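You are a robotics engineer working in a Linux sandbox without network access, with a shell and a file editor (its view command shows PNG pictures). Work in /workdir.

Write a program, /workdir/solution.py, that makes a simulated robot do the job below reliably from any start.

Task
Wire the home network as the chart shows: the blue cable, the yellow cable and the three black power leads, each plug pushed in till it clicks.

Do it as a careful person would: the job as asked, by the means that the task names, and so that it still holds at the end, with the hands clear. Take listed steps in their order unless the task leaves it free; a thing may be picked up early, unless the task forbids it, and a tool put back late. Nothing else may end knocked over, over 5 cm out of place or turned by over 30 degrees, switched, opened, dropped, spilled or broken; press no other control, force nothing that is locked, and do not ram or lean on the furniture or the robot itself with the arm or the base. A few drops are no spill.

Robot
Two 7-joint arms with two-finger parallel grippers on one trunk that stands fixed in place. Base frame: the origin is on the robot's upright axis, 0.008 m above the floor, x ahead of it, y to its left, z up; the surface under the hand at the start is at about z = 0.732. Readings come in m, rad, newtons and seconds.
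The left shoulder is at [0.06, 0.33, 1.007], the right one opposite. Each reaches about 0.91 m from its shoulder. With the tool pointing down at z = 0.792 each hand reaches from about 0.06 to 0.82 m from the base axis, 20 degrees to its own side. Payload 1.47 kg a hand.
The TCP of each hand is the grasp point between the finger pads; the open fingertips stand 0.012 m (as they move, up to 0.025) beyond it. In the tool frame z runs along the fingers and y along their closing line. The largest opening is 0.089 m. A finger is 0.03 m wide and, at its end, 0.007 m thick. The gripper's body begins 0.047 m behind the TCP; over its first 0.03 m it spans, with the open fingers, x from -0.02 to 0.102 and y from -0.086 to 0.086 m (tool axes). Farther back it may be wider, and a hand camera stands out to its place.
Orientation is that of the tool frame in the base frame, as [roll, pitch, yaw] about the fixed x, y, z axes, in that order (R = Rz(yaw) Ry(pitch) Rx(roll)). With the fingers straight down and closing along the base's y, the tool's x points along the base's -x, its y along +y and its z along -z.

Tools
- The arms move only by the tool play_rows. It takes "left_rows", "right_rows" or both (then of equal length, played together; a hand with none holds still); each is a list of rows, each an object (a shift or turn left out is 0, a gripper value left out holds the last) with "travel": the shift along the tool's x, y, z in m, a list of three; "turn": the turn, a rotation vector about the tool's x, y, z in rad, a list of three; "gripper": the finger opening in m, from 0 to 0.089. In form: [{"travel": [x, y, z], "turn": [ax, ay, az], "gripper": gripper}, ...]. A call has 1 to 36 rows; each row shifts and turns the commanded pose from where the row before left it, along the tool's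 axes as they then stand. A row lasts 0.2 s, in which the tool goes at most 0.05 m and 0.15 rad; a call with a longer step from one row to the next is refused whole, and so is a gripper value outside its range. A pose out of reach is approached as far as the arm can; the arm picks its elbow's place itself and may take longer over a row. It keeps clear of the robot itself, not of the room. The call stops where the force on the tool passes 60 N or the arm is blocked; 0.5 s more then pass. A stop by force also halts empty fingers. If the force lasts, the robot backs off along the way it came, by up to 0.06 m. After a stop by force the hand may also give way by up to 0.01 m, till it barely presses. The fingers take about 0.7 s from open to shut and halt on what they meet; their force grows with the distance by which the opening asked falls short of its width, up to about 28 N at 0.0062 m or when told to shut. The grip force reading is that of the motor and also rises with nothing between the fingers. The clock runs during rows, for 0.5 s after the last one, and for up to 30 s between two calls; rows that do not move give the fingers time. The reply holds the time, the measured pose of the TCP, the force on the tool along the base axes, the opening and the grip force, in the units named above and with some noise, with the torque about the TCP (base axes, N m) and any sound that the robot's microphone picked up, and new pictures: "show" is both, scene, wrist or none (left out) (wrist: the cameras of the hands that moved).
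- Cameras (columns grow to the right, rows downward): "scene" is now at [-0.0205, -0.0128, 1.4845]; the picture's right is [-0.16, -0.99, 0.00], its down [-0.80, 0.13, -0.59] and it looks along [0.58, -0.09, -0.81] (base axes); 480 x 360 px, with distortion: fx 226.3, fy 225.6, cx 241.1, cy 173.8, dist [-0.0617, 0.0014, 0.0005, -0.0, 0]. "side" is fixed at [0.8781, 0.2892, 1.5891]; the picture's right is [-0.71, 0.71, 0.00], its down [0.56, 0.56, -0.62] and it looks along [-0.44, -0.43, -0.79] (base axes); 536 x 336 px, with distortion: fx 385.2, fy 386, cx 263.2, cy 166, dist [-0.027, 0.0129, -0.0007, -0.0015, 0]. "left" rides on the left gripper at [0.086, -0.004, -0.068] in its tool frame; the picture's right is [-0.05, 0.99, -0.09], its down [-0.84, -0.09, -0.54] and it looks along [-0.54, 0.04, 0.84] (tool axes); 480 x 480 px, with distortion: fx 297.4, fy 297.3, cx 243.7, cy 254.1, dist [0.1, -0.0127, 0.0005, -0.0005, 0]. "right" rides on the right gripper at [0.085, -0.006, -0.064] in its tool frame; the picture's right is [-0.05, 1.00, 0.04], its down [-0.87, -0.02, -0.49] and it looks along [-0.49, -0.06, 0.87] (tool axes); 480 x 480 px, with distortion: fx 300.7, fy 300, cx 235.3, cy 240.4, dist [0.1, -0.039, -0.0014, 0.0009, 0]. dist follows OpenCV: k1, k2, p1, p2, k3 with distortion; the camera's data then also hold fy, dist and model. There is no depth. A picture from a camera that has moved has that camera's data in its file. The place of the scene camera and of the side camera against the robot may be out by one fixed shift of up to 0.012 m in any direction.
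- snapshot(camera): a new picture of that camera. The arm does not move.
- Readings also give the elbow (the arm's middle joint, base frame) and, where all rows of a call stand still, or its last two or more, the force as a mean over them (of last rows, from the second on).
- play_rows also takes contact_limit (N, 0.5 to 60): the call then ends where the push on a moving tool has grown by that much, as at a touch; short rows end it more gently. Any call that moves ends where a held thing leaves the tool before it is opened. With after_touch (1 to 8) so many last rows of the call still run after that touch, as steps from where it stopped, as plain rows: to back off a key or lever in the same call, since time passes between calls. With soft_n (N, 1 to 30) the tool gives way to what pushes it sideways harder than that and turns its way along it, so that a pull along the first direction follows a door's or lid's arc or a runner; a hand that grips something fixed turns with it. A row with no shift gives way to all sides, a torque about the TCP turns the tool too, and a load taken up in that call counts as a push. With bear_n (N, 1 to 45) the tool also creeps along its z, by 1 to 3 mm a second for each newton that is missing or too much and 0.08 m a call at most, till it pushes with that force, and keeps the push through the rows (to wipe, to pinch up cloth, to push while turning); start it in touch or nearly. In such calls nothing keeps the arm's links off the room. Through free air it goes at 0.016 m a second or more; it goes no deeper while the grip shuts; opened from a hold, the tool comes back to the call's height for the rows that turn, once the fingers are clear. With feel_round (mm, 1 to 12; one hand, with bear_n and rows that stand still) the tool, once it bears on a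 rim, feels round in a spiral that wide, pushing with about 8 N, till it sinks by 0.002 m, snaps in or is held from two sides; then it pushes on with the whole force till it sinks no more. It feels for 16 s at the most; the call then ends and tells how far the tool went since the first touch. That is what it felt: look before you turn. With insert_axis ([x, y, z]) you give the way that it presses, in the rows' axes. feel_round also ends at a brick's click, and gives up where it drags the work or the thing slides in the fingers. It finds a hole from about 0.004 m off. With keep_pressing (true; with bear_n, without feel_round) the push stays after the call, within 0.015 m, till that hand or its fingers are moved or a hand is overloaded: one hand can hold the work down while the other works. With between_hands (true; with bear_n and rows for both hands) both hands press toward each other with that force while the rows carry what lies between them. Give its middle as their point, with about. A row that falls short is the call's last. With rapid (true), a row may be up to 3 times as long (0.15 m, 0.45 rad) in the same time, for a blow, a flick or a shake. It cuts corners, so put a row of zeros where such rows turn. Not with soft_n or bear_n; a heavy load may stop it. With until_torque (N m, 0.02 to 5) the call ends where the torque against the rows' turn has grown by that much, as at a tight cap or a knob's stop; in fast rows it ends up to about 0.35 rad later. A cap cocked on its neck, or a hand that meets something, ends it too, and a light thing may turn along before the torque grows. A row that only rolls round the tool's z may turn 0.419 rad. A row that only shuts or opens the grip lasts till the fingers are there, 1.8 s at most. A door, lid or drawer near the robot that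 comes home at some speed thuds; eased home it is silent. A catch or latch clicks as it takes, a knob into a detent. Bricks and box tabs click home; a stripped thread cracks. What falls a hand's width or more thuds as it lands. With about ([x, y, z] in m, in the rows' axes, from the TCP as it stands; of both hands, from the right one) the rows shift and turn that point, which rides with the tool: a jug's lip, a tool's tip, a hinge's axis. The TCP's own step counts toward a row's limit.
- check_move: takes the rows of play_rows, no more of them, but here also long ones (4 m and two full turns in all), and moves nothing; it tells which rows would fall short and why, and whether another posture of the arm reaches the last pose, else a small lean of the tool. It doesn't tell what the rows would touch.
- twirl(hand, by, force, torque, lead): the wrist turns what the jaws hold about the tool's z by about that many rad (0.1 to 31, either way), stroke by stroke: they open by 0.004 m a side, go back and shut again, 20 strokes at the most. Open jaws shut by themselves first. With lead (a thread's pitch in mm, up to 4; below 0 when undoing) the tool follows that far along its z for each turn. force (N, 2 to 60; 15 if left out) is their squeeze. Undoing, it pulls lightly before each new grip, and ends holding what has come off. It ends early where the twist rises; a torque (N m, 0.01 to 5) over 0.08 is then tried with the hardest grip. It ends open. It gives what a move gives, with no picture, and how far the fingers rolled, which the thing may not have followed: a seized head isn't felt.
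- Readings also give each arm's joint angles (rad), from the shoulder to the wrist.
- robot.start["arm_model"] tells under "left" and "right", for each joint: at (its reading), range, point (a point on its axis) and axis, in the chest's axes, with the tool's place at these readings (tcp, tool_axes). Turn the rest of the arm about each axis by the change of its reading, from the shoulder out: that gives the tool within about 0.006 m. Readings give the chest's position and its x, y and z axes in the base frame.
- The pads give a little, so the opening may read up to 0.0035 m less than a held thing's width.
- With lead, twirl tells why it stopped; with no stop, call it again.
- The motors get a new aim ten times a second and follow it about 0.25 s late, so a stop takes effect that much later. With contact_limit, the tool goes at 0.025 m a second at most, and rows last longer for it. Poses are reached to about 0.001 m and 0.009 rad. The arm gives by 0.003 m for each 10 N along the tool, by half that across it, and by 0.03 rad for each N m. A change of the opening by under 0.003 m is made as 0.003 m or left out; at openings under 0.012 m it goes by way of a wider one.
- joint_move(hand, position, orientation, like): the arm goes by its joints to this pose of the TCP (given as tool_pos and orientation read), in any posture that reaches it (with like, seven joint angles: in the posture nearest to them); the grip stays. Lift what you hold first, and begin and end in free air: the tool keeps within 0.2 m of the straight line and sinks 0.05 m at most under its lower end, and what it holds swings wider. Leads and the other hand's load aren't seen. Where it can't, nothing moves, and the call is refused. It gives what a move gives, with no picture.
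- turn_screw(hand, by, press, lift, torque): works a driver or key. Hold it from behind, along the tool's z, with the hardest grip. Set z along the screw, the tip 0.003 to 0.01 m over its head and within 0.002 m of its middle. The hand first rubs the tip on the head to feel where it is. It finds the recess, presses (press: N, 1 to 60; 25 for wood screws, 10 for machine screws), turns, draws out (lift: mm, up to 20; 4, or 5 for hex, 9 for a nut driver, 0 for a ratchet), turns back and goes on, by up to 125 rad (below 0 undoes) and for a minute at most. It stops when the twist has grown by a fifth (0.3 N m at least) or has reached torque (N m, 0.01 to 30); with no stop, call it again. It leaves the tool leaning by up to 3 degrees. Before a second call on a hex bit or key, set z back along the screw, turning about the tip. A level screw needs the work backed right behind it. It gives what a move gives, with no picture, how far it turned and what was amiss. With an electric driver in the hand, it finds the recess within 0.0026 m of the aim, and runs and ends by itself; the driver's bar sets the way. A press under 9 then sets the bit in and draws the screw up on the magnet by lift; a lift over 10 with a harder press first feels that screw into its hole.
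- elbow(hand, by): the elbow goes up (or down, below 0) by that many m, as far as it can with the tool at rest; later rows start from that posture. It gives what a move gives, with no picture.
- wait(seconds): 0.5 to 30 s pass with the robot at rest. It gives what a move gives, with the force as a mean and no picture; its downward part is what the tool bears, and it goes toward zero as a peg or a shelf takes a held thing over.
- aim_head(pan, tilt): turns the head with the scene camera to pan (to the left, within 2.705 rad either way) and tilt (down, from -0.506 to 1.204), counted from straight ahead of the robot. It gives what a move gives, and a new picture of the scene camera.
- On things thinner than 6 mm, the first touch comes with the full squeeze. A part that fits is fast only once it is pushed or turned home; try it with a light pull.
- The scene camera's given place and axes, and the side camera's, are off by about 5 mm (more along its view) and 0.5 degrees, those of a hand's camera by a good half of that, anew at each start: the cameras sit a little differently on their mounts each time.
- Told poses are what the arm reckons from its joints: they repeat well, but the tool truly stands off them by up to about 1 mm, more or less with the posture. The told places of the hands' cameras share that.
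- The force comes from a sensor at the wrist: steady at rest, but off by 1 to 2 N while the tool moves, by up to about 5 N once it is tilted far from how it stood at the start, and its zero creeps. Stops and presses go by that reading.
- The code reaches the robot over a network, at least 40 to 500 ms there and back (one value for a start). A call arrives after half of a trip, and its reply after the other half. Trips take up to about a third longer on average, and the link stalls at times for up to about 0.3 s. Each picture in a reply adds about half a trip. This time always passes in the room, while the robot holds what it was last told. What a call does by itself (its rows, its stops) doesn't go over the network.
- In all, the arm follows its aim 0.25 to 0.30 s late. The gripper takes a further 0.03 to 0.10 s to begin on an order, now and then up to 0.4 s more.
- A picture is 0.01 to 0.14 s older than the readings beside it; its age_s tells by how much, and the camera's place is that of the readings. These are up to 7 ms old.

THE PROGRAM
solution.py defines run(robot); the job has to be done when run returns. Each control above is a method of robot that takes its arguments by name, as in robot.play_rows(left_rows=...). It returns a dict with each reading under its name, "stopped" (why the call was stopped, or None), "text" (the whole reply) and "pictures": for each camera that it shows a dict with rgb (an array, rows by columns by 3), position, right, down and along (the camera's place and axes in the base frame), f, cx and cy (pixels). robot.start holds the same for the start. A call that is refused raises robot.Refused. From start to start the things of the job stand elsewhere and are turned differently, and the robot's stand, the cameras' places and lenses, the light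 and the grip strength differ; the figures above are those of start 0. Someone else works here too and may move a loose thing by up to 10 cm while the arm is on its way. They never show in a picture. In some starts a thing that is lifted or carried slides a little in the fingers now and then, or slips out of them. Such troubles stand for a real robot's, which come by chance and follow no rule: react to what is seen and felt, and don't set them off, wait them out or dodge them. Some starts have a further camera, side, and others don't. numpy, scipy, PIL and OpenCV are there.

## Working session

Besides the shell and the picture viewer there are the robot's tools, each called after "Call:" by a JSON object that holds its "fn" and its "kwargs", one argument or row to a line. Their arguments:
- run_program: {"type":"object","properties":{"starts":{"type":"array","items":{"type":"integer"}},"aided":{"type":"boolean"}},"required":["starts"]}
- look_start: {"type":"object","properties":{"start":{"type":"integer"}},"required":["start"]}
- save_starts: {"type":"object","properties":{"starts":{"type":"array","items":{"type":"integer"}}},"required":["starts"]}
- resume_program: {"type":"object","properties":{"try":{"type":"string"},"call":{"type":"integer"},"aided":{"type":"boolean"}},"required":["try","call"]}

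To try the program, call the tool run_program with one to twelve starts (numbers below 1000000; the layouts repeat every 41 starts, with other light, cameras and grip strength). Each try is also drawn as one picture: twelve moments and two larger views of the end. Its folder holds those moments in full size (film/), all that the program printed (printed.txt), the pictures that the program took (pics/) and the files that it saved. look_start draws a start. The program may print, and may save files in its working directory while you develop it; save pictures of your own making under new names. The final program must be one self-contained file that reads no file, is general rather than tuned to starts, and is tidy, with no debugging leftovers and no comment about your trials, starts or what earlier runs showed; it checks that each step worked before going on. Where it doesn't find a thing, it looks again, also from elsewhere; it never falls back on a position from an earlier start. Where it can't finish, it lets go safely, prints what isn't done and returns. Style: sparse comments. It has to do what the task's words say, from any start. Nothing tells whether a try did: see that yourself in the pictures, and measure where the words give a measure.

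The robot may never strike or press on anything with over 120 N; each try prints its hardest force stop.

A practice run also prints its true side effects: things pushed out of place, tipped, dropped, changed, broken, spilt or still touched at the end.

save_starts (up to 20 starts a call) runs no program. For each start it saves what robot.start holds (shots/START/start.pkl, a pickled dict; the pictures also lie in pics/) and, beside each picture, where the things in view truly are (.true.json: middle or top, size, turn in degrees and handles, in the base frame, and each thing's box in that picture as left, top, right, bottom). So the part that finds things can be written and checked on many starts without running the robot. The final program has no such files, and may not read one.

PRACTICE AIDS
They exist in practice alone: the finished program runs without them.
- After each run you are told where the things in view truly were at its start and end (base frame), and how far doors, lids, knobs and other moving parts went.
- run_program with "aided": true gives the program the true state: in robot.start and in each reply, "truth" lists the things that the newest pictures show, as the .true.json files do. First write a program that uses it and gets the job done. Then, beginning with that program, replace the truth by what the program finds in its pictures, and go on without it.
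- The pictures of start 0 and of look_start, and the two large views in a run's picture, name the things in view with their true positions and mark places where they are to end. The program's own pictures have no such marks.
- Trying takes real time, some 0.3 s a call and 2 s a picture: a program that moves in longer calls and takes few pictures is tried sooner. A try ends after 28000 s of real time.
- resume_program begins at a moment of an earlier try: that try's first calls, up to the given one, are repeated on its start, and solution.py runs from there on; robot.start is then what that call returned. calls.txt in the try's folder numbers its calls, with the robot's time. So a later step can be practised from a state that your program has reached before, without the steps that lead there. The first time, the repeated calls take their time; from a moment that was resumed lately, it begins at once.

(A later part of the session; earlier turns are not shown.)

```bash
cd /workdir/dev && sed -n 258,312p p7_job.py; cat p4_plugs.py
```

```text
        if awkward and (self.tow(plug, views) or not grasp and self.shove(plug)):
            return False
        if grasp and self.pick(hand, plug, *grasp[:3]):
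            plug.misses = 0
            if unsure and hand == plug.end:
                self.tug()
        return self.hold is not None

    def pick(self, hand, plug, goal, opening, ready):
        arms, width = self.arms, 2 * plug.kind.half[1]
        if not arms.move({hand: self.over(hand, backed(goal, 0.042))}, step=0.03, opening=opening, look=True):
            self.withdraw(hand)
            return False
        view = paint(arms.view(hand), self.bench)
        pose, match = climb(lambda poses: outline_match([view], plug.colour, poses, 0.0015),
                            plug.pose, [0.0007, 0.0007, 0, 0.03, 0, 0], 1)
        dbg('hover', match, (pose - plug.pose)[:4] * 1000)
        if match < 0.4 * plug.match or np.linalg.norm(pose[:3] - plug.place) > 0.004:
            dbg('MOVED', match, (pose - plug.pose)[:4] * 1000)
            self.withdraw(hand)
            return False
        if arms.guarded(hand, [backed(goal, 0.014)], 0.005, 6):
            arms.guarded(hand, [goal], 0.002, 5)
        short = np.linalg.norm(arms.now[hand][:3] - goal[:3])
        spare = arms.grip(hand, width - 0.004) - width if short < 0.005 else -1
        dbg('pick short %.4f spare %.4f' % (short, spare), arms.reading[hand + '_contact_force'])
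        if not -0.003 < spare < 0.003:
            arms.grip(hand, opening)
            self.withdraw(hand)
            return False
        point, tool = tool_pose(arms.reading, hand)
        axis = plug.axis @ tool
        arms.move({hand: [backed(arms.now[hand], 0.004)]})
        spare = arms.grip(hand, 0) - width
        dbg('width', spare)
        self.hold = Hold(hand, plug, (plug.tip - point) @ tool * [1, 0, 1], np.arctan(-axis[2] / axis[0]),
                         np.pi * SIDE[hand] * (axis[0] > 0), ready and short < 0.003 and -0.0009 < spare < 0.0013)
        arms.guarded(hand, [backed(arms.now[hand], 0.024)], 0.008, 12)
        return self.holding()

    def holding(self):
        if self.hold and self.arms.opening(self.hold.hand) < 0.009:
            dbg('LOST', self.arms.opening(self.hold.hand))
            self.release()
        return self.hold is not None

    def release(self):
        hand, kind, self.hold = self.hold.hand, self.hold.plug.kind, None
        self.arms.grip(hand, 2 * kind.half[1] + 0.011)
        self.withdraw(hand)

    def held(self):
        """The held plug's tip and yaw; its pose is brought up to date."""
        hold, now = self.hold, self.arms.now[self.hold.hand]
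        tip, yaw, kind = now[:3] + tool_axes(*now[3:]) @ hold.tip, now[3] - hold.turn, hold.plug.kind


# ---------------------------------------------------------------- the table and the cables

MIDDLE = 0.32       # along the row


@dataclass(frozen=True)
class Kind:
    half: tuple     # half the length, width and height of a plug's body
    nose: float     # length of its metal end
    relief: float   # radius of its strain relief
    cord: float     # radius of the cord
    length: float   # from plug to plug when taut


KINDS = {'black': Kind((0.014, 0.006, 0.006), 0.009, 0.0033, 0.00175, 0.563),
         'yellow': Kind((0.0145, 0.0075, 0.0065), 0.012, 0.004, 0.0025, 0.444),
         'blue': Kind((0.0145, 0.0075, 0.0065), 0.012, 0.004, 0.0025, 0.604)}


@dataclass(eq=False)
class Plug:
    colour: str
    pose: np.ndarray = None     # middle of the body, then yaw, pitch and roll
    match: float = 0.0          # 0 while it isn't seen
    end: str = None             # which end of its cable it was at first
    home: float = None          # where along the row it was first seen
    socket: int = None
    seated: bool = False
    tries: int = 0              # to plug it in
    shifts: int = 0             # tries to get it out of the way
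    misses: int = 0             # failed grasps in a row

    @property
    def kind(self):
        return KINDS[self.colour]

    @property
    def place(self):
        return self.pose[:3]

    @property
    def axis(self):
        return plug_axes(self.pose)[:, 0]

    @property
    def tip(self):
        return self.place + self.axis * (self.kind.half[0] + self.kind.nose)


def plug_axes(poses):
    return Rotation.from_euler('ZYX', poses[..., 3:] * [1, -1, 1]).as_matrix()


class Bench:
    """Table coordinates: along the row from its first socket, out from the devices' faces, up from the table."""

    def __init__(self, row, table):
        self.row, self.yaw, self.table = row, row[3], table
        self.origin = np.r_[row[:2], table]
        self.along, self.out = heading(self.yaw - np.pi / 2), -heading(self.yaw)
        self.axes = np.array([self.along, self.out, UP])

    def point(self, along, out, up):
        return np.stack(np.broadcast_arrays(along, out, up), -1) @ self.axes + self.origin

    def grid(self, first, last, near, far, up):
        return self.point(np.arange(first, last, 0.002), np.arange(near, far, 0.002)[:, None], up)

    def coordinates(self, points):
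        return np.moveaxis((points - self.origin) @ self.axes.T, -1, 0)


def ramp(value, low, high):
    return np.clip((value - low) / (high - low), 0, 1)


def paint(view, bench):
    """Gives the view a map, from 0 to 1, for each cable colour and one for anything that isn't bare table."""
    red, green, blue = np.moveaxis(blur(view.rgb, 0.8) + 3, 2, 0)
    pale, warm = 2 * blue / (red + green), (red - blue) / (red + blue + 6)
    top = bench.point(*lattice(np.arange(-0.08, 0.78, 0.01), np.arange(0.02, 0.29, 0.01), [0]).T)
    usual = view.at(view.masked(np.dstack([pale, warm, red])), top)
    usual = usual[np.isfinite(usual[:, 0])]
    usual_pale, usual_warm, usual_red = np.median(usual, 0) if len(usual) else (0.75, 0.15, 140)
    width = int(np.clip(0.016 * view.focal[0] / (view.eye[2] - bench.table), 8, 60))
    ground = cv2.morphologyEx(cv2.medianBlur(np.minimum(red, 255).astype(np.uint8), 9), cv2.MORPH_CLOSE, disc(width))
    ground = np.minimum(blur(ground.astype(np.float32), width / 4), 1.2 * usual_red)
    tint = cv2.medianBlur((128 + 127 * warm).astype(np.uint8), 4 * width + 1) / 127 - 128 / 127
    glint = np.clip(tint - warm, 0, 0.15)
    maps = {'yellow': ramp(pale / usual_pale, 0.9, 0.45), 'blue': ramp(warm, -0.06, -0.28)}
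    maps['black'] = (ramp(red / ground - glint, 0.78, 0.4) * ramp(warm, -0.22, -0.1)
                     * ramp(warm, usual_warm + 0.17, usual_warm + 0.03))
    maps['any'] = np.maximum(np.max(list(maps.values()), 0), ramp(red / ground, 0.7, 0.45))
    view.maps = {name: view.masked(image) for name, image in maps.items()}
    return view


def seen(views, name, points):
    return np.array([view.at(view.maps[name], points) for view in views])


def known_mean(values, axis=0):
    return np.nansum(values, axis) / np.maximum(np.isfinite(values).sum(axis), 1)


def occupied(views, points):
    """Low where at least one view sees the bare table through the point."""
    return np.nan_to_num(np.fmin.reduce(seen(views, 'any', points), 0), nan=0.5)


def outline_match(views, colour, poses, margin):
    """How well the outlines of a plug's body at these poses fit the views, up to about 1."""
    half, rounding = np.array(KINDS[colour].half), 0.0015
    centre, axes = poses[:, :3], np.moveaxis(plug_axes(poses), 2, 0)
    steps, fills = [], []
    for view in views:
        points, normals = [], []
        for i, stops in enumerate((np.linspace(-0.85, 0.85, 7), (-0.7, -0.55, 0.55, 0.7), (0,))):
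            normal = unit(np.cross(axes[i], centre - view.eye))
            rim = rounding * normal + sum(np.sign((normal * axes[j]).sum(1, keepdims=True))
                                          * (half[j] - rounding) * axes[j] for j in range(3) if j != i)
            points += [centre + stop * half[i] * axes[i] + side * rim for stop in stops for side in (1, -1)]
            normals += [normal, -normal] * len(stops)
        points, normals = np.array(points), np.array(normals) * margin
        inside, outside = view.at(view.maps[colour], np.array([points - normals, points + normals]))
        steps.append(inside - outside)
        fills.append(view.at(view.maps[colour], centre + span(0.01, 0.005)[:, None, None] * axes[0]))
    steps = known_mean(np.array(steps))
    sides, ends = steps[:14].mean(0), steps[14:].mean(0)
    return (sides + ends + 2 * np.minimum(sides, 1.5 * ends)) / 4 * known_mean(np.array(fills)).mean(0)


def tail_match(views, colour, pose):
    """How much the views show a strain relief and a cord behind a body at this pose."""
    kind, (ahead, left, _) = KINDS[colour], plug_axes(pose).T
    rear = pose[:3] - ahead * kind.half[0]
    back, side = lattice(np.arange(0.004, 0.0091, 0.001), span(kind.relief * 0.7, kind.relief * 0.35)).T
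    relief = known_mean(seen(views, colour, rear - back[:, None] * ahead + side[:, None] * left)).mean()
    fan = unit(span(0.6, 0.1)[:, None] * left - ahead)
    cord = rear - 0.009 * ahead + fan[:, None] * np.arange(0.003, 0.016, 0.002)[:, None]
    return relief + known_mean(seen(views, colour, cord)).mean(1).max() / 2


def fit_plug(views, colour, place, heights, close):
    """The plug that best fits the views near place. Only close views tell its pitch and roll."""
    def score(margin):
        return lambda p: outline_match(views, colour, p, margin) - 0.05 * np.abs(p[:, 4:]).sum(1)
    poses = np.r_[place, 0, 0, 0] + lattice(
        span(0.006, 0.003), span(0.006, 0.003), heights, np.arange(12) * np.pi / 12, [0], [0])
    pose = poses[score(0.003)(poses).argmax()]
    pose, match = climb(score(0.002), pose, [0.002, 0.002, 0.002 * close, 0.13, 0, 0], 2)
    if close:
        pose, match = climb(score(0.0015), pose, [0.001, 0.001, 0.002, 0.05, 0.15, 0.25], 1)
        pose, _ = climb(score(0.0007), pose, [0.0005, 0.0005, 0.001, 0.025, 0.06, 0.12], 3)
    turned = np.r_[pose[:3], wrap(pose[3] + np.pi), -pose[4:]]
    tails = [tail_match(views, colour, p) for p in (pose, turned)]
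    beyond = placed(lattice(np.arange(0.03, 0.05, 0.003), span(0.004, 0.002), [0]), np.array([pose, turned]))
    stripe = known_mean(seen(views, colour, beyond)).mean(1).max()
    match *= (0.6 + 0.4 * ramp(max(tails), 0.4, 1.0)) * (1 - 0.6 * ramp(stripe, 0.75, 0.9) * (match < 0.5))
    return Plug(colour, (pose, turned)[int(np.argmax(tails))], match)


def find_plugs(views, colour, grid, close=False):
    """Plugs of a colour, the best first, near the points of a level grid 0.002 m fine."""
    blobs = blur(known_mean(seen(views, colour, grid)).astype(np.float32), 1.8)
    peaks = np.argwhere((blobs > 0.5) & (blobs == ndimage.maximum_filter(blobs, 5)))
    plugs, tried = [], []
    for peak in sorted(map(tuple, peaks), key=lambda p: -blobs[p]):
        showing = [v for v in views if np.isfinite(v.at(v.maps[colour], grid[peak]))] if len(tried) < 40 else []
        if showing and all(np.linalg.norm(grid[peak] - other) > 0.009 for other in tried):
            plugs.append(fit_plug(showing, colour, grid[peak], [-0.004, 0, 0.004, 0.008] if close else [0], close))
            tried.append(grid[peak])
    return distinct(plugs)


def distinct(plugs):
    plugs = sorted(plugs, key=lambda p: -p.match)
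    return [p for i, p in enumerate(plugs)
            if p.match > 0.2 and all(np.linalg.norm((p.place - q.place)[:2]) > 0.0105 for q in plugs[:i])]


def settle(views, bench, plug):
    """Refits a plug that lies about flat on the table as lying exactly so."""
    rest = bench.table + plug.kind.half[2]
    if plug.place[2] - rest < 0.0012 and abs(plug.pose[4]) < 0.14:
        plug.pose, _ = climb(lambda poses: outline_match(views, plug.colour, poses, 0.0008),
                             np.r_[plug.pose[:2], rest, plug.pose[3], 0, 0], [0.0006, 0.0006, 0, 0.02, 0, 0], 3)
    plug.pose[2] = max(plug.pose[2], rest)


def in_socket(views, bench, colour, mouth):
    """How clearly a plug stands out of the socket, up to 1."""
    near = sorted(views, key=lambda view: np.linalg.norm(view.eye - mouth))[:4]
    body = mouth + np.arange(0.016, 0.033, 0.002)[:, None] * bench.out
    left, middle, right = known_mean(seen(near, colour, body + span(0.016, 0.016)[:, None, None] * bench.along)).mean(1)
    return middle - min(left, right)


def follow(plugs, found, bench, within=1.0):
    """Gives each known plug the pose of the found one that most likely is it. Returns pairs that may be mixed up."""
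    def doubt(plug, other):
        if plug.pose is None:
            return 0.36 + 0.3 * ramp(SIDE[plug.end] * (bench.coordinates(other.place)[0] - MIDDLE), -0.05, 0.1)
        distance = np.linalg.norm(plug.place - other.place)
        change = distance + 0.02 * abs(wrap(plug.pose[3] - other.pose[3]))
        return 0.12 + 0.06 * np.log1p(change / 0.003) + (distance > within)
    costs = np.array([[doubt(plug, other) - other.match for other in found] + [0] * len(plugs) for plug in plugs])
    chosen = linear_sum_assignment(costs)[1]
    for plug, j in zip(plugs, chosen):
        plug.pose, plug.match = (found[j].pose, found[j].match) if j < len(found) else (plug.pose, 0.0)
    own = costs[:, chosen]
    return [(plugs[i], plugs[j]) for i, j in itertools.combinations(range(len(plugs)), 2)
            if plugs[i].end == plugs[j].end and own[i, j] + own[j, i] - own[i, i] - own[j, j] < 0.06]


class Leads:
    """What is known of which plugs share a cord: the orders of the right ends that may match the left ends."""

    def __init__(self, plugs):
        self.left, right = ([plug for plug in plugs if plug.end == end] for end in HANDS)
        self.orders = [order for order in itertools.permutations(right)
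                       if all(a.colour == b.colour for a, b in zip(self.left, order))]

    def pairs(self):
        return list(zip(self.left, self.orders[0]))

    def partners(self, plug):
        return list({pair[pair[0] is plug]: 0 for order in self.orders for pair in zip(self.left, order) if plug in pair})

    def mix(self, a, b):
        for order in list(self.orders):
            i, j = map((self.left if a.end == 'left' else order).index, (a, b))
            swapped = tuple(order[{i: j, j: i}.get(k, k)] for k in range(len(order)))
            if swapped not in self.orders:
                self.orders.append(swapped)

    def keep(self, possible):
        """Keeps the orders whose pairs are all possible. If there is none, loose plugs must have been mixed up."""
        for _ in range(3):
            kept = [order for order in self.orders if all(map(possible, self.left, order))]
            if kept:
                self.orders = kept
                return
            for a, b in itertools.combinations(self.left + list(self.orders[0]), 2):
                if (a.colour, a.end) == (b.colour, b.end) and not a.seated and not b.seated:
                    self.mix(a, b)

    def check_lengths(self):
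        self.keep(lambda a, b: min(a.match, b.match) < 0.5 or np.linalg.norm(a.place - b.place) < a.kind.length + 0.012)

    def join(self, plug, other):
        self.keep(lambda *pair: (plug in pair) == (other in pair))


def trace_cord(views, bench, plug, length):
    """Points along a plug's cord, as rows of x, y, z and the cord's heading."""
    point, yaw = plug.place - plug.axis * (plug.kind.half[0] + 0.009), plug.pose[3] + np.pi
    turns, steps, path, gap = span(0.77, 0.07), np.arange(0.004, 0.021, 0.002), [], 0
    while len(path) * 0.008 < length and gap < 4:
        point[2] = max(bench.table + plug.kind.cord, point[2] - 0.001)
        probes = point + heading(yaw + turns)[:, None] * steps[:, None]
        shown = np.average(known_mean(seen(views, plug.colour, probes)), 1, 0.028 - steps)
        best = (shown - 0.3 * turns ** 2).argmax()
        gap = gap + 1 if shown[best] < 0.25 else 0
        yaw += turns[best]
        point = point + 0.008 * heading(yaw)
        path.append(np.r_[point, yaw])
    return np.array(path[:len(path) - gap]).reshape(-1, 4)


def fit_cord(views, bench, colour, spot, swing=0.3):
    """The piece of cord near a spot (x, y, z, heading), which may hang above the table; and its match."""
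    side, up, turn = lattice(span(0.007, 0.0005), np.arange(0.002, 0.025, 0.002), span(swing, 0.1)).T
    poses = np.c_[spot[:2] + side[:, None] * heading(spot[3] + np.pi / 2)[:2], bench.table + up, spot[3] + turn]
    shown = known_mean(seen(views, colour, placed(lattice(span(0.014, 0.002), span(0.001, 0.001), [0]), poses))).mean(1)
    best = (shown - 15 * np.abs(side) - 3 * up).argmax()
    return poses[best], shown[best]
```

```bash
cd /workdir/dev && cat p1_cam.py p2_row.py p3_chart.py wrap.py w.sh; cat util.py
```

```text
"""Wires the home network as its chart shows."""
import itertools
from dataclasses import dataclass

import cv2
import numpy as np
from scipy import ndimage
from scipy.optimize import least_squares, linear_sum_assignment
from scipy.spatial.transform import Rotation

HANDS = ('left', 'right')
SIDE = {'left': 1, 'right': -1}
OTHER = {'left': 'right', 'right': 'left'}
UP = np.array([0.0, 0.0, 1.0])
FINGERS_DOWN = np.diag([-1.0, 1.0, -1.0])
OPEN = 0.089


class Stuck(Exception):
    """The job can't go on."""


# ---------------------------------------------------------------- geometry

def unit(v):
    return v / (np.linalg.norm(v, axis=-1, keepdims=True) + 1e-12)


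def wrap(a):
    return (a + np.pi) % (2 * np.pi) - np.pi


def heading(yaw):
    return np.stack([np.cos(yaw), np.sin(yaw), np.zeros_like(yaw)], -1)


def tool_axes(yaw, tilt=0.0, lean=0.0):
    """Fingers down, pointing by tilt toward the heading yaw and by lean to its left; the camera is behind them."""
    return Rotation.from_euler('ZXY', np.stack(np.broadcast_arrays(yaw, lean, -tilt), -1)).as_matrix() @ FINGERS_DOWN


def stance(point, yaw, tilt=0.0, lean=0.0, of=(0, 0, 0)):
    """The hand's x, y, z, yaw, tilt, lean that put the tool frame's point `of` at `point`."""
    return np.r_[point - tool_axes(yaw, tilt, lean) @ np.array(of, float), yaw, tilt, lean]


def tool_pose(reading, hand):
    return (np.array(reading[hand + '_tool_pos'], float),
            Rotation.from_euler('xyz', reading[hand + '_orientation']).as_matrix())


def tip_reach(opening):
    return np.interp(opening, [0, 0.015, 0.026, 0.045, 0.07, OPEN], [0.0243, 0.0248, 0.0245, 0.0233, 0.0185, 0.012])


def span(reach, step):
    n = int(round(reach / step))
    return np.arange(-n, n + 1) * step


def lattice(*axes):
    return np.stack(np.meshgrid(*axes, indexing='ij'), -1).reshape(-1, len(axes))


def climb(score, start, steps, rounds):
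    """Maximises score, which rates many parameter rows at once, on ever finer grids."""
    best, steps = np.array(start, float), np.array(steps, float)
    moves = lattice(*[[0, -1, 1] if s else [0] for s in steps])
    value = -np.inf
    for _ in range(rounds):
        for _ in range(6):
            values = score(best + moves * steps)
            k = int(values.argmax())
            best, value = best + moves[k] * steps, float(values[k])
            if k == 0:
                break
        steps = steps / 2
    return best, value


def placed(points, poses):
    """Points under poses given as rows of x, y, z, yaw."""
    c, s = np.cos(poses[:, 3:4]), np.sin(poses[:, 3:4])
    x, y, z = np.moveaxis(points, -1, 0)
    return np.stack([poses[:, :1] + c * x - s * y, poses[:, 1:2] + s * x + c * y, poses[:, 2:3] + z], -1)


def disc(radius):
    r = span(np.floor(radius), 1)
    return (np.hypot(r[:, None], r[None]) <= radius).astype(np.uint8)


def blur(image, sigma):
    return cv2.GaussianBlur(image, (0, 0), sigma)


# ---------------------------------------------------------------- cameras

def read_pixels(image, uv, outside=0.0):
    uv = np.asarray(uv, np.float32)
    flat = uv.reshape(-1, 2)
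    rows = np.pad(flat, ((0, -len(flat) % 1024), (0, 0))).reshape(-1, 1024, 2)
    got = cv2.remap(image, rows, None, cv2.INTER_LINEAR, borderValue=(outside,) * 4)
    return got.reshape((-1,) + image.shape[2:])[:len(flat)].reshape(uv.shape[:-1] + image.shape[2:])


class View:
    """A hand camera's picture. shift corrects the camera's told place, in tool axes."""

    def __init__(self, reading, hand, shift=(0, 0, 0)):
        picture = reading['pictures'][hand]
        self.hand = hand
        self.tcp, self.tool = tool_pose(reading, hand)
        self.opening = reading[hand + '_grip_width']
        self.rgb = np.asarray(picture['rgb'], np.float32)
        self.grey = self.rgb.mean(2)
        self.eye = np.array(picture['position'], float) + self.tool @ np.array(shift, float)
        u, _, vt = np.linalg.svd(np.array([picture[k] for k in ('right', 'down', 'along')], float))
        self.axes = u @ vt
        self.focal = picture['f'], picture.get('fy', picture['f'])
        self.centre = picture['cx'], picture['cy']
        self.dist = [float(k) for k in picture.get('dist', np.zeros(5))]
        self.clear = self._beside_fingers()

    def pixel(self, points):
        c = (np.asarray(points) - self.eye) @ self.axes.T
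        depth = np.maximum(c[..., 2], 0.002)
        x, y = c[..., 0] / depth, c[..., 1] / depth
        shrink = np.minimum(1, 1.6 / np.maximum(np.hypot(x, y), 1e-6))
        x, y = x * shrink, y * shrink
        r = x * x + y * y
        k1, k2, p1, p2, k3 = self.dist
        gain = 1 + r * (k1 + r * (k2 + r * k3))
        u = (x * gain + 2 * p1 * x * y + p2 * (r + 2 * x * x)) / shrink
        v = (y * gain + 2 * p2 * x * y + p1 * (r + 2 * y * y)) / shrink
        return np.stack([self.focal[0] * u + self.centre[0], self.focal[1] * v + self.centre[1]], -1)

    def _beside_fingers(self):
        mask = np.ones(self.grey.shape, np.uint8)
        y, z = self.opening / 2, tip_reach(self.opening)
        for side in (1, -1):
            for box in (([-0.0175, 0.0175], [y - 0.001, y + 0.010], [z - 0.04, z + 0.001]),
                        ([-0.0185, 0.0185], [y + 0.001, y + 0.017], [z - 0.04, z - 0.011]),
                        ([-0.02, 0.02], [y - 0.004, y + 0.03], [z - 0.055, z - 0.036]),
                        ([-0.02, 0.02], [0.0, 0.09], [z - 0.085, z - 0.055])):
                corners = np.clip(self.pixel((lattice(*box) * [1, side, 1]) @ self.tool.T + self.tcp), -2e4, 2e4)
                cv2.fillConvexPoly(mask, cv2.convexHull(corners.astype(np.int32)), 0)
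        return mask.astype(bool)

    def masked(self, image):
        clear = self.clear if image.ndim == 2 else self.clear[..., None]
        return np.where(clear, image, np.nan).astype(np.float32)

    def brightness(self, sigma):
        return self.masked(np.log(blur(self.grey, sigma) + 12))

    def at(self, image, points):
        return read_pixels(image, self.pixel(points), np.nan)


def finger_edges(opening):
    """Points on the fingers' outline in the tool frame, with the outline's tangents and outward directions."""
    y, z = opening / 2, tip_reach(opening)
    edges = (((-0.0152, y, z - 0.02), (-0.0152, y, z - 0.005), (-1, 0, 0), 10),
             ((-0.011, y, z - 0.0005), (0.011, y, z - 0.0005), (0, 0, 1), 14),
             ((0.015, y + 0.003, z - 0.0011), (0.015, y + 0.006, z - 0.0011), (0, 0, 1), 5),
             ((0.015, y + 0.0071, z - 0.015), (0.015, y + 0.0071, z - 0.003), (0, 1, 0), 12))
    rows = [np.array([p, np.subtract(b, a), out]) * [1, side, 1]
            for side in (1, -1) for a, b, out, n in edges for p in np.linspace(a, b, n)]
    return np.moveaxis(np.array(rows), 1, 0)


def camera_shift(view):
    """How far the camera truly sits from its told place, going by the open fingers; and the fit's quality."""
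    points, tangent, outward = finger_edges(view.opening) @ view.tool.T
    points = points + view.tcp
    uv = view.pixel(points)
    normal = unit((view.pixel(points + 0.01 * tangent) - uv)[:, ::-1] * [1, -1])
    normal *= np.sign(((view.pixel(points + 1e-4 * outward) - uv) * normal).sum(1))[:, None]
    light = np.log(blur(view.grey, 1) + 10)
    shifts = lattice(span(0.009, 0.00075), span(0.009, 0.00075), span(0.018, 0.0015)) @ view.axes
    uv = view.pixel(points - shifts[:, None])
    contrast = np.clip(read_pixels(light, uv + 2 * normal) - read_pixels(light, uv - 2 * normal), -0.5, 0.5)
    shift = shifts[contrast.mean(1).argmax()]
    across, soft = span(4, 0.25), blur(view.grey, 0.7)
    for _ in range(2):
        uv = view.pixel(points - shift)
        profile = read_pixels(soft, uv[:, None] + across[:, None] * normal[:, None])
        slope = np.maximum(np.gradient(profile, axis=1), 0) ** 3
        found = uv + ((slope * across).sum(1) / (slope.sum(1) + 1e-9))[:, None] * normal
        weight = np.clip((profile[:, -1] - profile[:, 0]) / 30, 0, 1)
        fit = least_squares(lambda mm: ((view.pixel(points - mm / 1000) - found) * normal).sum(1) * weight,
                            shift * 1000, loss='cauchy', f_scale=0.4)
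        shift = fit.x / 1000
    return shift, float(np.mean((np.abs(fit.fun) < 0.8) & (weight > 0.4)))


# ---------------------------------------------------------------- the row of devices

# Row frame: origin at the first socket, x into the devices, y to the left, z up.
SOCKET_Y = -0.001 * np.array([0, 60, 154, 197.8, 241.5, 287.2, 383, 430.8, 478.6, 574.5, 620.1, 660, 700])
SOCKET_ROUND = np.array([1, 0, 0, 0, 0, 1, 1, 1, 1, 1, 0, 0, 0], bool)
SOCKET_DEVICE = np.array([0, 0, 1, 1, 1, 1, 2, 2, 2, 3, 3, 3, 3])
DEVICE_Y = -0.001 * np.array([[-30, 98], [127, 316], [356, 506], [552, 723]])
SOCKET_HEIGHT = 0.0445
DEVICE_TOP = 0.026


def body_pairs():
    """Pairs of points of which the first looks brighter: the white devices against their surroundings."""
    tv, modem, battery, router = DEVICE_Y
    pairs = []
    for white, other in ((modem, tv), (router, battery)):
        for y, far in zip(np.linspace(white[0] - 0.015, white[1] + 0.015, 5),
                          np.linspace(other[0] - 0.015, other[1] + 0.015, 5)):
            pairs += [((0, y, 0.012), (-0.002, y, -0.03)), ((0, y, 0.005), (0, far, 0.005)),
                      ((0.03, y, DEVICE_TOP), (0.03, far, DEVICE_TOP))]
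        for y, out in ((white[0], 1), (white[1], -1)):
            pairs += [((x, y - out * 0.012, z), (x, y + out * 0.035, z)) for x, z in ((0, 0), (0.03, DEVICE_TOP))]
    pairs += [((-0.03, y, -SOCKET_HEIGHT), (-0.002, y, -0.03)) for y in np.linspace(0.02, -0.71, 14)]
    return np.array(pairs)


def socket_pairs(index, margin):
    """Pairs of points across the rim of a socket's dark hole."""
    if SOCKET_ROUND[index]:
        out = heading(np.arange(12) * np.pi / 6)[:, :2]
        rim = 0.0033 * out
    else:
        out = np.repeat([[1, 0], [-1, 0], [0, 1], [0, -1]], 3, 0)
        rim = (out + out[:, ::-1] * np.tile([-0.6, 0, 0.6], 4)[:, None]) * [0.0066, 0.0049]
    pairs = np.stack([rim + margin * out, rim - margin * out], 1) + [SOCKET_Y[index], 0]
    return np.pad(pairs, ((0, 0), (0, 0), (1, 0)))


def contrast(views, images, pairs, poses, cap):
    """For each pose and pair: the capped contrast summed over the views, and how many views show it."""
    points = placed(pairs.reshape(-1, 3), poses)
    total, count = 0, 0
    for view, image in zip(views, images):
        values = view.at(image, points)
        step = np.clip(values[:, 0::2] - values[:, 1::2], -cap, cap) / cap
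        total, count = total + np.nan_to_num(step), count + np.isfinite(step)
    return total, count


def pair_score(views, sigma, pairs, cap):
    images = [v.brightness(sigma) for v in views]

    def score(poses):
        total, count = contrast(views, images, pairs, poses, cap)
        return (total / np.maximum(count, 1)).mean(1)
    return score


def find_row(views):
    """The row's pose (x, y, z, yaw) from distant views, and how well its sockets match."""
    bodies = pair_score(views, 3.0, body_pairs(), 0.6)
    poses = lattice(np.arange(0.42, 0.9, 0.012), span(0.32, 0.02), [0.785], span(0.42, 0.03))
    poses[:, :3] -= heading(poses[:, 3] + np.pi / 2) * SOCKET_Y[-1] / 2
    values = np.concatenate([bodies(part) for part in np.array_split(poses, 16)])
    holes = pair_score(views, 0.8, np.concatenate([socket_pairs(i, 0.0025) for i in range(len(SOCKET_Y))]), 0.5)

    def both(p):
        return holes(p) + 0.5 * bodies(p)
    found = []
    for k in np.argsort(-values)[:3]:
        rough, _ = climb(bodies, poses[k], [0.006, 0.01, 0, 0.015], 2)
        near = lattice(span(0.018, 0.003), span(0.024, 0.004), span(0.008, 0.008), span(0.03, 0.01))
        near[:, 0] += near[:, 3] * SOCKET_Y[-1] / 2 - near[:, 2]
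        near = rough + near
        for j in np.argsort(-both(near))[:4]:
            found.append(climb(both, near[j], [0.002, 0.002, 0.002, 0.005], 3))
    pose = max(found, key=lambda f: f[1])[0]
    return pose, float(holes(pose[None])[0])


def find_sockets(views, row, device):
    """The places of one device's sockets from close views, and how well each matches."""
    members = np.flatnonzero(SOCKET_DEVICE == device)
    middle = np.array([0, SOCKET_Y[members].mean(), 0])
    whole = pair_score(views, 1.5, np.concatenate([socket_pairs(i, 0.002) for i in members]) - middle, 0.5)
    near = np.r_[placed(middle, row[None])[0, 0], row[3]] + lattice(
        span(0.028, 0.002), span(0.026, 0.002), span(0.016, 0.002), span(0.03, 0.03))
    values = np.concatenate([whole(part) for part in np.array_split(near, 8)])
    pose, _ = climb(whole, near[values.argmax()], [0.001, 0.001, 0.001, 0.015], 2)
    places, matches = [], []
    for i in members:
        own = np.array([0, SOCKET_Y[i], 0])
        guess = np.r_[placed(own - middle, pose[None])[0, 0], pose[3]]
        guess, match = climb(pair_score(views, 1.0, socket_pairs(i, 0.0015) - own, 0.4), guess, [0.001] * 3 + [0], 1)
        guess, _ = climb(pair_score(views, 1.0, socket_pairs(i, 0.0007) - own, 1.5), guess, [0.0006] * 3 + [0], 4)
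        places.append(guess[:3])
        matches.append(match)
    return np.array(places), np.array(matches)


# ---------------------------------------------------------------- the chart

def chart_sheet(view, row):
    """The chart's ink, per colour channel, as seen square on at about a millimetre a pixel."""
    soft = blur(view.rgb, 0.6)
    ink = 1 - soft / (cv2.morphologyEx(blur(view.rgb, 1.2), cv2.MORPH_CLOSE, disc(8)) + 1)
    ink *= view.clear[..., None]
    middle = placed(np.array([0.23, SOCKET_Y[-1] / 2, 0.09]), row[None])[0, 0]
    down, along = np.meshgrid(span(0.14, 0.001), span(0.37, 0.001), indexing='ij')

    def sheet(image, yaw, lean):
        upward = UP * np.cos(lean) + heading(yaw) * np.sin(lean)
        points = middle + along[..., None] * heading(yaw - np.pi / 2) - down[..., None] * upward
        return np.nan_to_num(view.at(image, points))

    strokes = np.clip(ink.max(2) - 0.2, 0, None)

    def straightness(poses):
        return np.array([sum((np.diff(flat.sum(k)) ** 2).sum() for k in (0, 1))
                         for flat in (sheet(strokes, *pose) for pose in poses)])
    poses = lattice(row[3] + span(0.24, 0.08), 0.3 + span(0.1, 0.1))
    return sheet(ink, *climb(straightness, poses[straightness(poses).argmax()], [0.04, 0.05], 3)[0])


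def read_chart(view, row):
    """The chart's connections as (colour, socket, socket), or None if it isn't legible."""
    sheet = chart_sheet(view, row)
    ink, count = sheet.max(2), len(SOCKET_Y)
    solid = blur(cv2.erode(ink, np.ones((5, 5), np.uint8)), 1.0)
    peaks = solid * (solid == ndimage.maximum_filter1d(solid, 17, axis=1))
    top = int(np.sort(peaks, axis=1)[:, -count].argmax())
    squares = np.sort(np.argsort(peaks[top])[-count:])
    if peaks[top, squares].min() < 0.25:
        return None
    ends = {}
    for socket, x in enumerate(squares):
        leg = ink[top:, max(x - 3, 0):x + 4].max(1) > 0.3
        length = int(np.r_[ndimage.maximum_filter1d(leg, 17), False].argmin()) - 8
        if length > 15:
            ends[socket] = top + length - 2
    links = []
    for a, b in itertools.combinations(ends, 2):
        if abs(ends[a] - ends[b]) <= 5:
            y = (ends[a] + ends[b]) // 2
            bar = sheet[y - 3:y + 4, squares[a]:squares[b]].max(0)
            red, _, blue = np.median(bar, 0)
            colour = 'yellow' if blue > red + 0.22 else 'blue' if red > blue + 0.22 else 'black'
            links.append((np.mean(bar.max(1) > 0.3), colour, a, b))
    wiring = []
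    for drawn, colour, a, b in sorted(links, reverse=True):
        if drawn > 0.7 and a in ends and b in ends and SOCKET_ROUND[a] == SOCKET_ROUND[b] == (colour == 'black'):
            wiring.append((colour, a, b))
            del ends[a], ends[b]
    return wiring if sorted(w[0] for w in wiring) == ['black'] * 3 + ['blue', 'yellow'] else None


import pickle as _pk, time as _tm, traceback as _tb
_run = run
class _Proxy:
    def __init__(s, robot):
        s._r = robot; s.start = robot.start; s.Refused = robot.Refused; s.t0 = _tm.time(); s.n = 0; s.t = 0; s.truth = {}
        s.f = open('log.pks', 'wb'); s._put('start', {}, robot.start)
    def _put(s, name, k, r):
        r = dict(r)
        r['pictures'] = {c: {**p, 'rgb': cv2.imencode('.jpg', p['rgb'][..., ::-1], [1, 96, cv2.IMWRITE_JPEG_SAMPLING_FACTOR, cv2.IMWRITE_JPEG_SAMPLING_FACTOR_444])[1], 'jpg': 1} for c, p in (r.get('pictures') or {}).items()}
        if r.get('truth'): s.truth[s.n] = r['truth']
        tag = '/'.join(f.name for f in _tb.extract_stack()[-8:-2] if f.name not in ('call', 'move', 'run', '<module>', 'view', 'work', 'step'))
        _pk.dump((tag, name, r, k), s.f); s.f.flush()
    def __getattr__(s, name):
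        def f(**k):
            r = getattr(s._r, name)(**k); s.n += 1; s._put(name, k, r); s.t = r.get('t', s.t)
            if r.get('heard'): dbg('HEARD', r['heard'])
            if r.get('stopped') and 'changed by as much' not in r['stopped']: dbg('STOP', r['stopped'][:170])
            if name == 'joint_move': dbg('JOINT_MOVE')
            for l in r['text'].split('\n'):
                if 'out of reach' in l: dbg('SHORT', l[:250])
            return r
        return f
def tell(job, p, fine=False):
    if p.pose is None: return None
    s, d, h = job.bench.coordinates(p.place) * 1000
    o = '%s%d(%d,%d,%d,%d m%.2f' % (p.colour[2], job.plugs.index(p), s, d, h, np.degrees(wrap(p.pose[3] - job.bench.yaw)), p.match)
    T = [t for n, ts in _P.truth.items() if n > _P.n - (1 if fine else 4) for t in ts if 'plug' in t['name'] and p.colour in t['name']]
    if T:
        t = min(T, key=lambda t: np.linalg.norm(t['centre'] - p.place)); a = heading(np.radians(t['yaw'] + 90))
        e = (p.place - t['centre'] + a * .0015 * (p.colour != 'black')) * 1000; ay = np.degrees(wrap(p.pose[3] - np.radians(t['yaw'] + 90)))
        if fine or np.linalg.norm(e) > 8 or abs(ay) > 20: o += ' %s %.1f %.1f %.1f %d t%d' % ('e' if np.linalg.norm(e) < 3 and abs(ay) < 6 else 'ERR', e @ a, np.cross(a, e)[2], e[2], ay, t['tilt'])
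    return o + ')'
def dbg(*a):
    with np.printoptions(precision=3, suppress=True, linewidth=400):
        print('[c%d t%.0f r%.0f]' % (_P.n, _P.t, _tm.time() - _P.t0), *[round(float(x), 4) if isinstance(x, float) else x for x in a], flush=True, file=_D)
_step = Wiring.step
def _logged_step(job):
    with open('state.pks', 'ab') as f:
        _pk.dump((_P.n, job.bench.row, job.bench.table, job.sockets, job.links, job.arms.shift, job.arms.eye, dict(job.arms.now),
                  [dict(vars(p)) for p in job.plugs]), f)
    if _tm.time() - _P.t0 > _LIMIT: raise Stuck('dev time limit')
    try:
        return _step(job)
    except (Stuck, _P.Refused):
        raise
    except Exception:
        dbg('CRASH', _tb.format_exc()); _P.crashes = getattr(_P, '__dict__').get('crashes', 0) + 1
        if _P.crashes > 2: raise Stuck('crashes')
        if job.hold: job.set_down()
Wiring.step = _logged_step
_LIMIT = 3000
def run(robot):
    global _P, _D
    _D = open('dbg.txt', 'w'); _P = _Proxy(robot)
    _run(_P)
    print('real time %.0f' % (_tm.time() - _P.t0))
#!/bin/sh
# w.sh dir from to : one line per step
awk -v a=${2:-0} -v b=${3:-99999} '{c=substr($1,3)+0; if(c>=a && c<=b) print}' /workdir/runs/$1/dbg.txt | python3 -c "
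import sys,re
o=''
for l in sys.stdin:
    m=re.match(r'\[c(\d+) t(\d+) r\d+\] (\S+) ?(.*)',l.strip())
    if not m: continue
    c,t,k,r=m.groups(); w=r.split()
    if k in('FETCH','SHIFT'): o+='\nc%s %s %s %s->%s'%(c,k[0],w[0][0],w[1]+')'+('!' if 'ERR' in r else ''),w[w.index('socket')+1])
    elif k=='grasp': o+=' g%s/%s'%(w[-5],w[-3].lstrip('0'))
    elif k=='inspect' and 'ERR' in r: o+=' '+r[r.index('ERR'):r.index(')')]
    elif k=='inspect:': o+=' NONE'
    elif k=='pick' and (float(w[1])>.003 or abs(float(w[3]))>.003): o+=' short%s spare%s'%(w[1],w[3])
    elif k=='width' and not -.0009<float(w[0])<.0013: o+=' width'+w[0]
    elif k=='push': o+=' p%s:%s'%(w[0],w[2])
    elif k=='FEEL': o+=' F:'+w[1]
    elif k=='SEATED': o+=' OK'
    elif k=='lay': o+=' lay(%d,%d,%d c%.2f)'%(float(w[1])*1e3,float(w[2])*1e3,float(w[3])*57.3,float(w[5]))
    elif k=='tow' and w[0]=='cord': o+=' tow%s/%s'%(w[3],w[5])
    elif k=='pinch': o+=' pinch'+w[0]
    elif k=='PAIRS': o+=' PAIRS'+w[-1]
    elif k=='HEARD' and 'snap' not in r: o+=' <'+r[:12]+'>'
    elif k=='STOP' and 'sank' not in r and 'snap' not in r: o+=' STOP:'+r[9:50]
    elif k in('SNAG','LOST','MOVED','MIX','UNSEATED','shove','JOINT_MOVE','SHORT','CRASH','haul','ROLLED'): o+=' '+k
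print(o)
"
import pickle, json, numpy as np, cv2, glob, os
def load(n): return pickle.load(open(f'/workdir/shots/{n}/start.pkl','rb'))
def truth(n):
    out={}
    for f in glob.glob(f'/workdir/shots/{n}/pics/*.true.json'):
        for t in json.load(open(f))['things']:
            out[(t['name'],tuple(t['centre']))]=t
    return list(out.values())
def save(name,rgb,s=1):
    if s!=1: rgb=cv2.resize(rgb,None,fx=s,fy=s,interpolation=cv2.INTER_CUBIC)
    if rgb.ndim==2: rgb=np.dstack([rgb]*3)
    cv2.imwrite('/workdir/v/'+name+'.png',np.ascontiguousarray(rgb[...,::-1]))
def tile(ims,n):
    h=max(i.shape[0] for i in ims); w=max(i.shape[1] for i in ims)
    r=(len(ims)+n-1)//n
    o=np.zeros((r*h,n*w,3),np.uint8)
    for k,i in enumerate(ims):
        if i.ndim==2: i=np.dstack([i]*3)
        o[k//n*h:k//n*h+i.shape[0],k%n*w:k%n*w+i.shape[1]]=i
    return o
def lab(im,t):
    im=np.ascontiguousarray(im.copy()); cv2.putText(im,str(t),(3,15),0,.5,(255,255,0),1); return im
def rundir(k): return sorted(glob.glob('/workdir/runs/%03d_*'%k))[0]
def log(k): return pickle.load(open(rundir(k)+'/log.pkl','rb'))
def pics(k): return [(t,c,p) for t,n,r in log(k) for c,p in (r.get('pictures') or {}).items()]
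class Cam:
    def __init__(s,p):
        s.rgb=p['rgb']; s.o=np.array(p['position'],float)
        R=np.array([p['right'],p['down'],p['along']],float); u,_,vt=np.linalg.svd(R); s.R=u@vt
        s.K=np.array([[p['f'],0,p['cx']],[0,p.get('fy',p['f']),p['cy']],[0,0,1.]]); s.d=np.array(p.get('dist',[0]*5),float)
    def px(s,P):
        c=(np.asarray(P,float)-s.o)@s.R.T
        z=np.maximum(c[...,2],1e-3); x=c[...,0]/z; y=c[...,1]/z; r=np.minimum(x*x+y*y,2.2)
        k1,k2,p1,p2,k3=s.d; g=1+r*(k1+r*(k2+r*k3))
        u=x*g+2*p1*x*y+p2*(r+2*x*x); v=y*g+p1*(r+2*y*y)+2*p2*x*y
        return np.stack([s.K[0,0]*u+s.K[0,2],s.K[1,1]*v+s.K[1,2]],-1)
    def ray(s,uv):
        n=cv2.undistortPoints(np.array(uv,float).reshape(-1,1,2),s.K,s.d).reshape(-1,2)
        d=np.c_[n,np.ones(len(n))]@s.R; d/=np.linalg.norm(d,axis=1)[:,None]
        return d.reshape(np.shape(uv)[:-1]+(3,))
    def sample(s,P,img=None):
        m=s.px(P).astype(np.float32)
        return cv2.remap(s.rgb if img is None else img,m[...,0],m[...,1],cv2.INTER_CUBIC)
def tri(obs):
    A=np.zeros((3,3)); b=np.zeros(3)
    for c,uv in obs:
        d=c.ray(uv); M=np.eye(3)-np.outer(d,d); A+=M; b+=M@c.o
    P=np.linalg.solve(A,b)
    return P,[np.round(c.px(P)-uv,1) for c,uv in obs]
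def grid(o,u,v,us,vs): return np.asarray(o)+np.asarray(us)[None,:,None]*np.asarray(u)+np.asarray(vs)[:,None,None]*np.asarray(v)
from scipy.spatial.transform import Rotation as Rot
def pose(r,h): return np.array(r[h+'_tool_pos']),Rot.from_euler('xyz',r[h+'_orientation']).as_matrix()
STARTS=[n for n in range(41) if n!=8]
def log2(k):
    d=rundir(k) if isinstance(k,int) else k
    f=open(d+'/log.pks','rb');out=[]
    while 1:
        try: e=pickle.load(f)
        except Exception: return out
        for c,p in e[2]['pictures'].items(): e[2]['pictures'][c]=Lazy(p)
        if out:
            for k_,v in out[-1][2].items():
                if k_.startswith(('left_','right_')): e[2].setdefault(k_,v)
        out.append(e)
class Lazy(dict):
    def __getitem__(s,k):
        v=dict.__getitem__(s,k)
        return cv2.imdecode(v,1)[...,::-1 if s.get('jpg') else 1] if k=='rgb' else v
def states(d):
    f=open(d+'/state.pks','rb'); S=[]
    while 1:
        try: S.append(pickle.load(f))
        except Exception: return S
D10=[1,3,5,6,19,24,32,40]
def data10(n):
    from src import View
    d='/workdir/runs/010_start%d'%n; L=log2(d); row,S,tz,shift,T=pickle.load(open(d+'/meta.pkl','rb'))
    T.sort(key=lambda t:-t['centre'][1]); V=lambda i,h:View(L[i][2],h,shift[h])
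    survey=[V(i,h) for h in ('left','right') for i in (8,7)]
    close=[[V(9+3*(k%5)+j,'left' if k<5 else 'right') for j in range(3)] for k in range(10)]
    return row,tz,T,V(6,'left'),survey,close,L
def surveys(d):
    """(state, bench, views) for each step of a run"""
    from src import View,Bench,paint
    L=log2(d)
    for st in states(d):
        idx=[i for i in range(st[0]+1) if 'survey' in L[i][0] and L[i][2]['pictures']]
        k=len(idx)-1
        while k and idx[k]-idx[k-1]<4 and idx[-1]-idx[k-1]<8: k-=1
        b=Bench(st[1],st[2])
        yield st,b,(lambda st=st,b=b,ii=idx[k:]:[paint(View(L[i][2],h,st[5][h]),b) for i in ii for h in L[i][2]['pictures']])
```

```bash
cd /workdir/dev && ls ../runs | tail -20; ls ../runs/013_start6 | head -20; ./w.sh 013_start6; ./w.sh 013_start10; cat sv.py crop.py; df -h /workdir | tail -1
```

```text
011_start0
011_start17
011_start2
011_start34
011_start35
011_start4
012_start0
012_start1
012_start10
012_start14
012_start25
012_start3
012_start34
012_start6
013_start0
013_start10
013_start14
013_start25
013_start3
013_start6
calls.txt
dbg.txt
film
film.png
log.pks
pics
printed.txt
solution.py
state.pks
 JOINT_MOVE JOINT_MOVE MIX MIX MIX MIX MIX MIX
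c26 F r a5(559,71,5,-92)->6 g0/.002 lay(580,110,-88 c0.00) JOINT_MOVE
c45 F r a5(581,112,7,-84)->6 g1/.000 p14:8.2 OK
c66 F l a0(61,21,7,72)->8 tow0.3642/0.577 pinch0.002 JOINT_MOVE
c87 F l a0(62,21,7,68)->8 tow0.1813/0.1972 pinch0.0032 MIX
c108 F l a0(114,104,7,8)->8 g0/.009 tow0.079/0.079 pinch0.0024
c128 F l a2(68,177,7,106)->5 g1/.014 short0.0111 spare-1.0000
c140 F l a2(67,176,7,106)->5 g1/.013 short0.0083 spare-1.0000
c153 F l a2(67,176,7,106)->5 g1/.000 tow0.0471/0.0471 pinch0.0028
c173 F l a0(178,188,7,20)->8 g1/.000 PAIRS1 lay(-50,170,92 c0.00)
c217 S l a4(72,116,7,83)->0 g0/.029 lay(25,170,84 c0.01)
c236 F l a0(-72,177,7,110)->5 g1/.000 p14:7.3 p28:8.7 OK
c257 F l a2(101,222,7,91)->8 g1/.000 p14:8.1 OK
c277 F l a4(22,169,7,80)->0 g1/.000 p14:4.3 p28:8.4 p46:14.6 F:14.4 p28:14.4 p46:14.5 F:14.6 p28:14.6 p46:14.7 F:14.3 p28:14.3 p46:14.4 lay(-5,80,2 c0.00) JOINT_MOVE
c319 F l a4(-1,88,7,35)->0 g1/.000 p14:7.1 p28:8.6 OK
c340 F l l6(63,214,7,50)->1 g1/.001 p14:11.2 OK
c360 F l l7(355,290,7,-107)->2 g1/.013 p14:6.3 p28:11.0 OK
c381 F r a1(616,35,7,-99)!->9 ERR 0.6 -0.5 0.5 179 t90 g0/.000 lay(610,80,-98 c0.00)
c400 F r a1(609,81,7,-107)!->9 ERR 0.7 -0.2 0.5 179 t90 g1/.000 p14:6.9 p28:8.4 OK
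c421 F r a3(426,204,7,-84)->7 g1/.001 p14:5.0 p28:8.7 p46:14.7 F:14.5 p28:14.5 p46:14.5 F:5.7 OK
c452 F r u9(571,233,7,-88)->10 g1/.000 p14:9.5 OK SHORT SHORT
c476 F l u8(128,250,7,91)->4 g1/.000 p14:7.3 p28:11.5 OK
 JOINT_MOVE JOINT_MOVE MIX MIX MIX MIX MIX MIX
c26 S r l7(453,159,5,-78)->2 g0/.001 lay(460,220,-78 c0.00)
c44 F r a3(538,276,7,-56)->6 g1/.000 p14:9.2 OK
c64 F l a2(136,11,7,82)->8 tow0.1027/1.11 shove
c76 F l a2(202,31,7,59)->8 SHORT SHORT g0/.050 tow0.079/0.079 SHORT SHORT pinch0.0032 MIX
c100 F l a2(210,100,7,14)->8 SHORT SHORT g0/.000 tow0.0471/0.1012 pinch0.0023 MIX
c122 F l a2(159,175,7,-11)->8 g0/.008 PAIRS1 lay(220,150,90 c0.00)
c150 F l a2(207,153,7,108)->5 g1/.001 p14:8.8 OK
c170 F r a0(111,161,7,44)->8 SHORT SHORT SHORT SHORT ERR -8.8 -1.3 -1.8 25 t92 g1/.071 tow0.0551/0.0579 pinch0.0004
c193 F l a0(110,165,7,48)->8 g0/.000 lay(265,170,50 c0.00)
c212 F r a0(260,174,7,41)->8 g1/.000 short0.0007 spare0.0044
c226 F l a0(260,174,7,37)->8 g0/.001 short0.0005 spare0.0047
c240 F l a0(260,174,7,41)->8 g0/.000 tow0.1304/0.1304 short0.0003 spare0.0047
c258 F l a4(32,105,7,63)->0 g1/.000 p14:8.7 OK
c278 F l l6(-23,252,7,112)->1 g1/.006 p14:0.1 F:11.7 OK
c301 S l a0(194,118,7,26)->8 ERR -2.0 0.9 -2.8 -1 t89 g0/.001 lay(175,220,22 c0.00)
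c320 F l l7(421,177,7,-108)->2 SHORT SHORT g0/.003 lay(385,210,-108 c0.00)
c341 F l l7(386,209,7,-101)->2 g1/.002 p14:0.2 F:10.7 OK
c364 F r a1(608,185,7,-75)->7 g1/.000 p14:9.6 OK
c384 F r a5(638,88,7,-86)->9 g1/.000 p14:10.0 OK
c404 F r u9(694,275,7,-52)->10 g1/.000 p14:1.4 F:5.7 p28:7.9 p46:11.9 OK
c429 F l u8(142,282,7,89)->4 g1/.000 p14:12.6 OK
c449 F r a0(98,213,7,116)->8 SHORT SHORT SHORT SHORT ERR -2.2 0.7 -0.0 6 t80 g0/.013 lay(130,250,109 c0.00)
c472 F r a0(124,251,7,134)->8 SHORT SHORT g1/.006 p14:7.4 OK
# sv.py run c1 c2 ... : rectified mosaics of the surveys ending at or before these calls
import sys; from util import *; from src import *
d='/workdir/runs/'+sys.argv[1]; L=log2(d); S=[]
f=open(d+'/state.pks','rb')
while 1:
    try: S.append(pickle.load(f))
    except Exception: break
b=Bench(S[0][1],S[0][2]); shift=S[0][5]; ims=[]
def mosaic(views,px=0.001):
    g=b.point(np.arange(-0.17,0.85,px)[None],np.arange(-0.05,0.36,px)[:,None],0.004); tot=0; W=0
    for v in views:
        im=v.at(v.masked(v.rgb),g); w=np.isfinite(im[...,0])/np.linalg.norm(g-v.eye,axis=2)**40
        tot=tot+np.nan_to_num(im)*w[...,None]; W=W+w
    return np.clip(tot/np.maximum(W,1e-9)[...,None],0,255).astype(np.uint8)
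for c in map(int,sys.argv[2:]):
    idx=[i for i in range(c+1) if 'survey' in L[i][0] and L[i][2]['pictures']]
    k=len(idx)-1
    while k and idx[k]-idx[k-1]<4 and idx[-1]-idx[k-1]<8: k-=1
    views=[View(L[i][2],h,shift[h]) for i in idx[k:] for h in L[i][2]['pictures']]
    ims.append(lab(mosaic(views,0.0014),idx[-1]))
save('a',tile(ims,2))
# crop.py run  c:s,d[,half] ... : crops round a bench point from the pictures of these calls
import sys; from util import *; from src import *
d='/workdir/runs/'+sys.argv[1]; L=log2(d); S=states(d); b=Bench(S[0][1],S[0][2]); shift=S[0][5]; ims=[]
for a in sys.argv[2:]:
    cs,p=a.split(':'); p=list(map(float,p.split(','))); r=int(p[2]) if len(p)>2 else 60
    c0,c1=(list(map(int,cs.split('-')))*2)[:2]
    for c in range(c0,c1+1):
        for h in L[c][2]['pictures']:
            v=View(L[c][2],h,shift[h]); u=v.pixel(b.point(p[0]/1000,p[1]/1000,0.006))
            if (u>-20).all() and (u<500).all():
                im=cv2.getRectSubPix(v.rgb,(2*r,2*r),tuple(map(float,u))); im=np.clip(im*170/np.percentile(im,80),0,255).astype(np.uint8)
                ims.append(lab(cv2.resize(im,(300,300),interpolation=cv2.INTER_CUBIC),'%d %s'%(c,h[0])))
save('a',tile(ims,min(4,len(ims))))
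/dev/vda        252G  4.4G   77G   6% /
```

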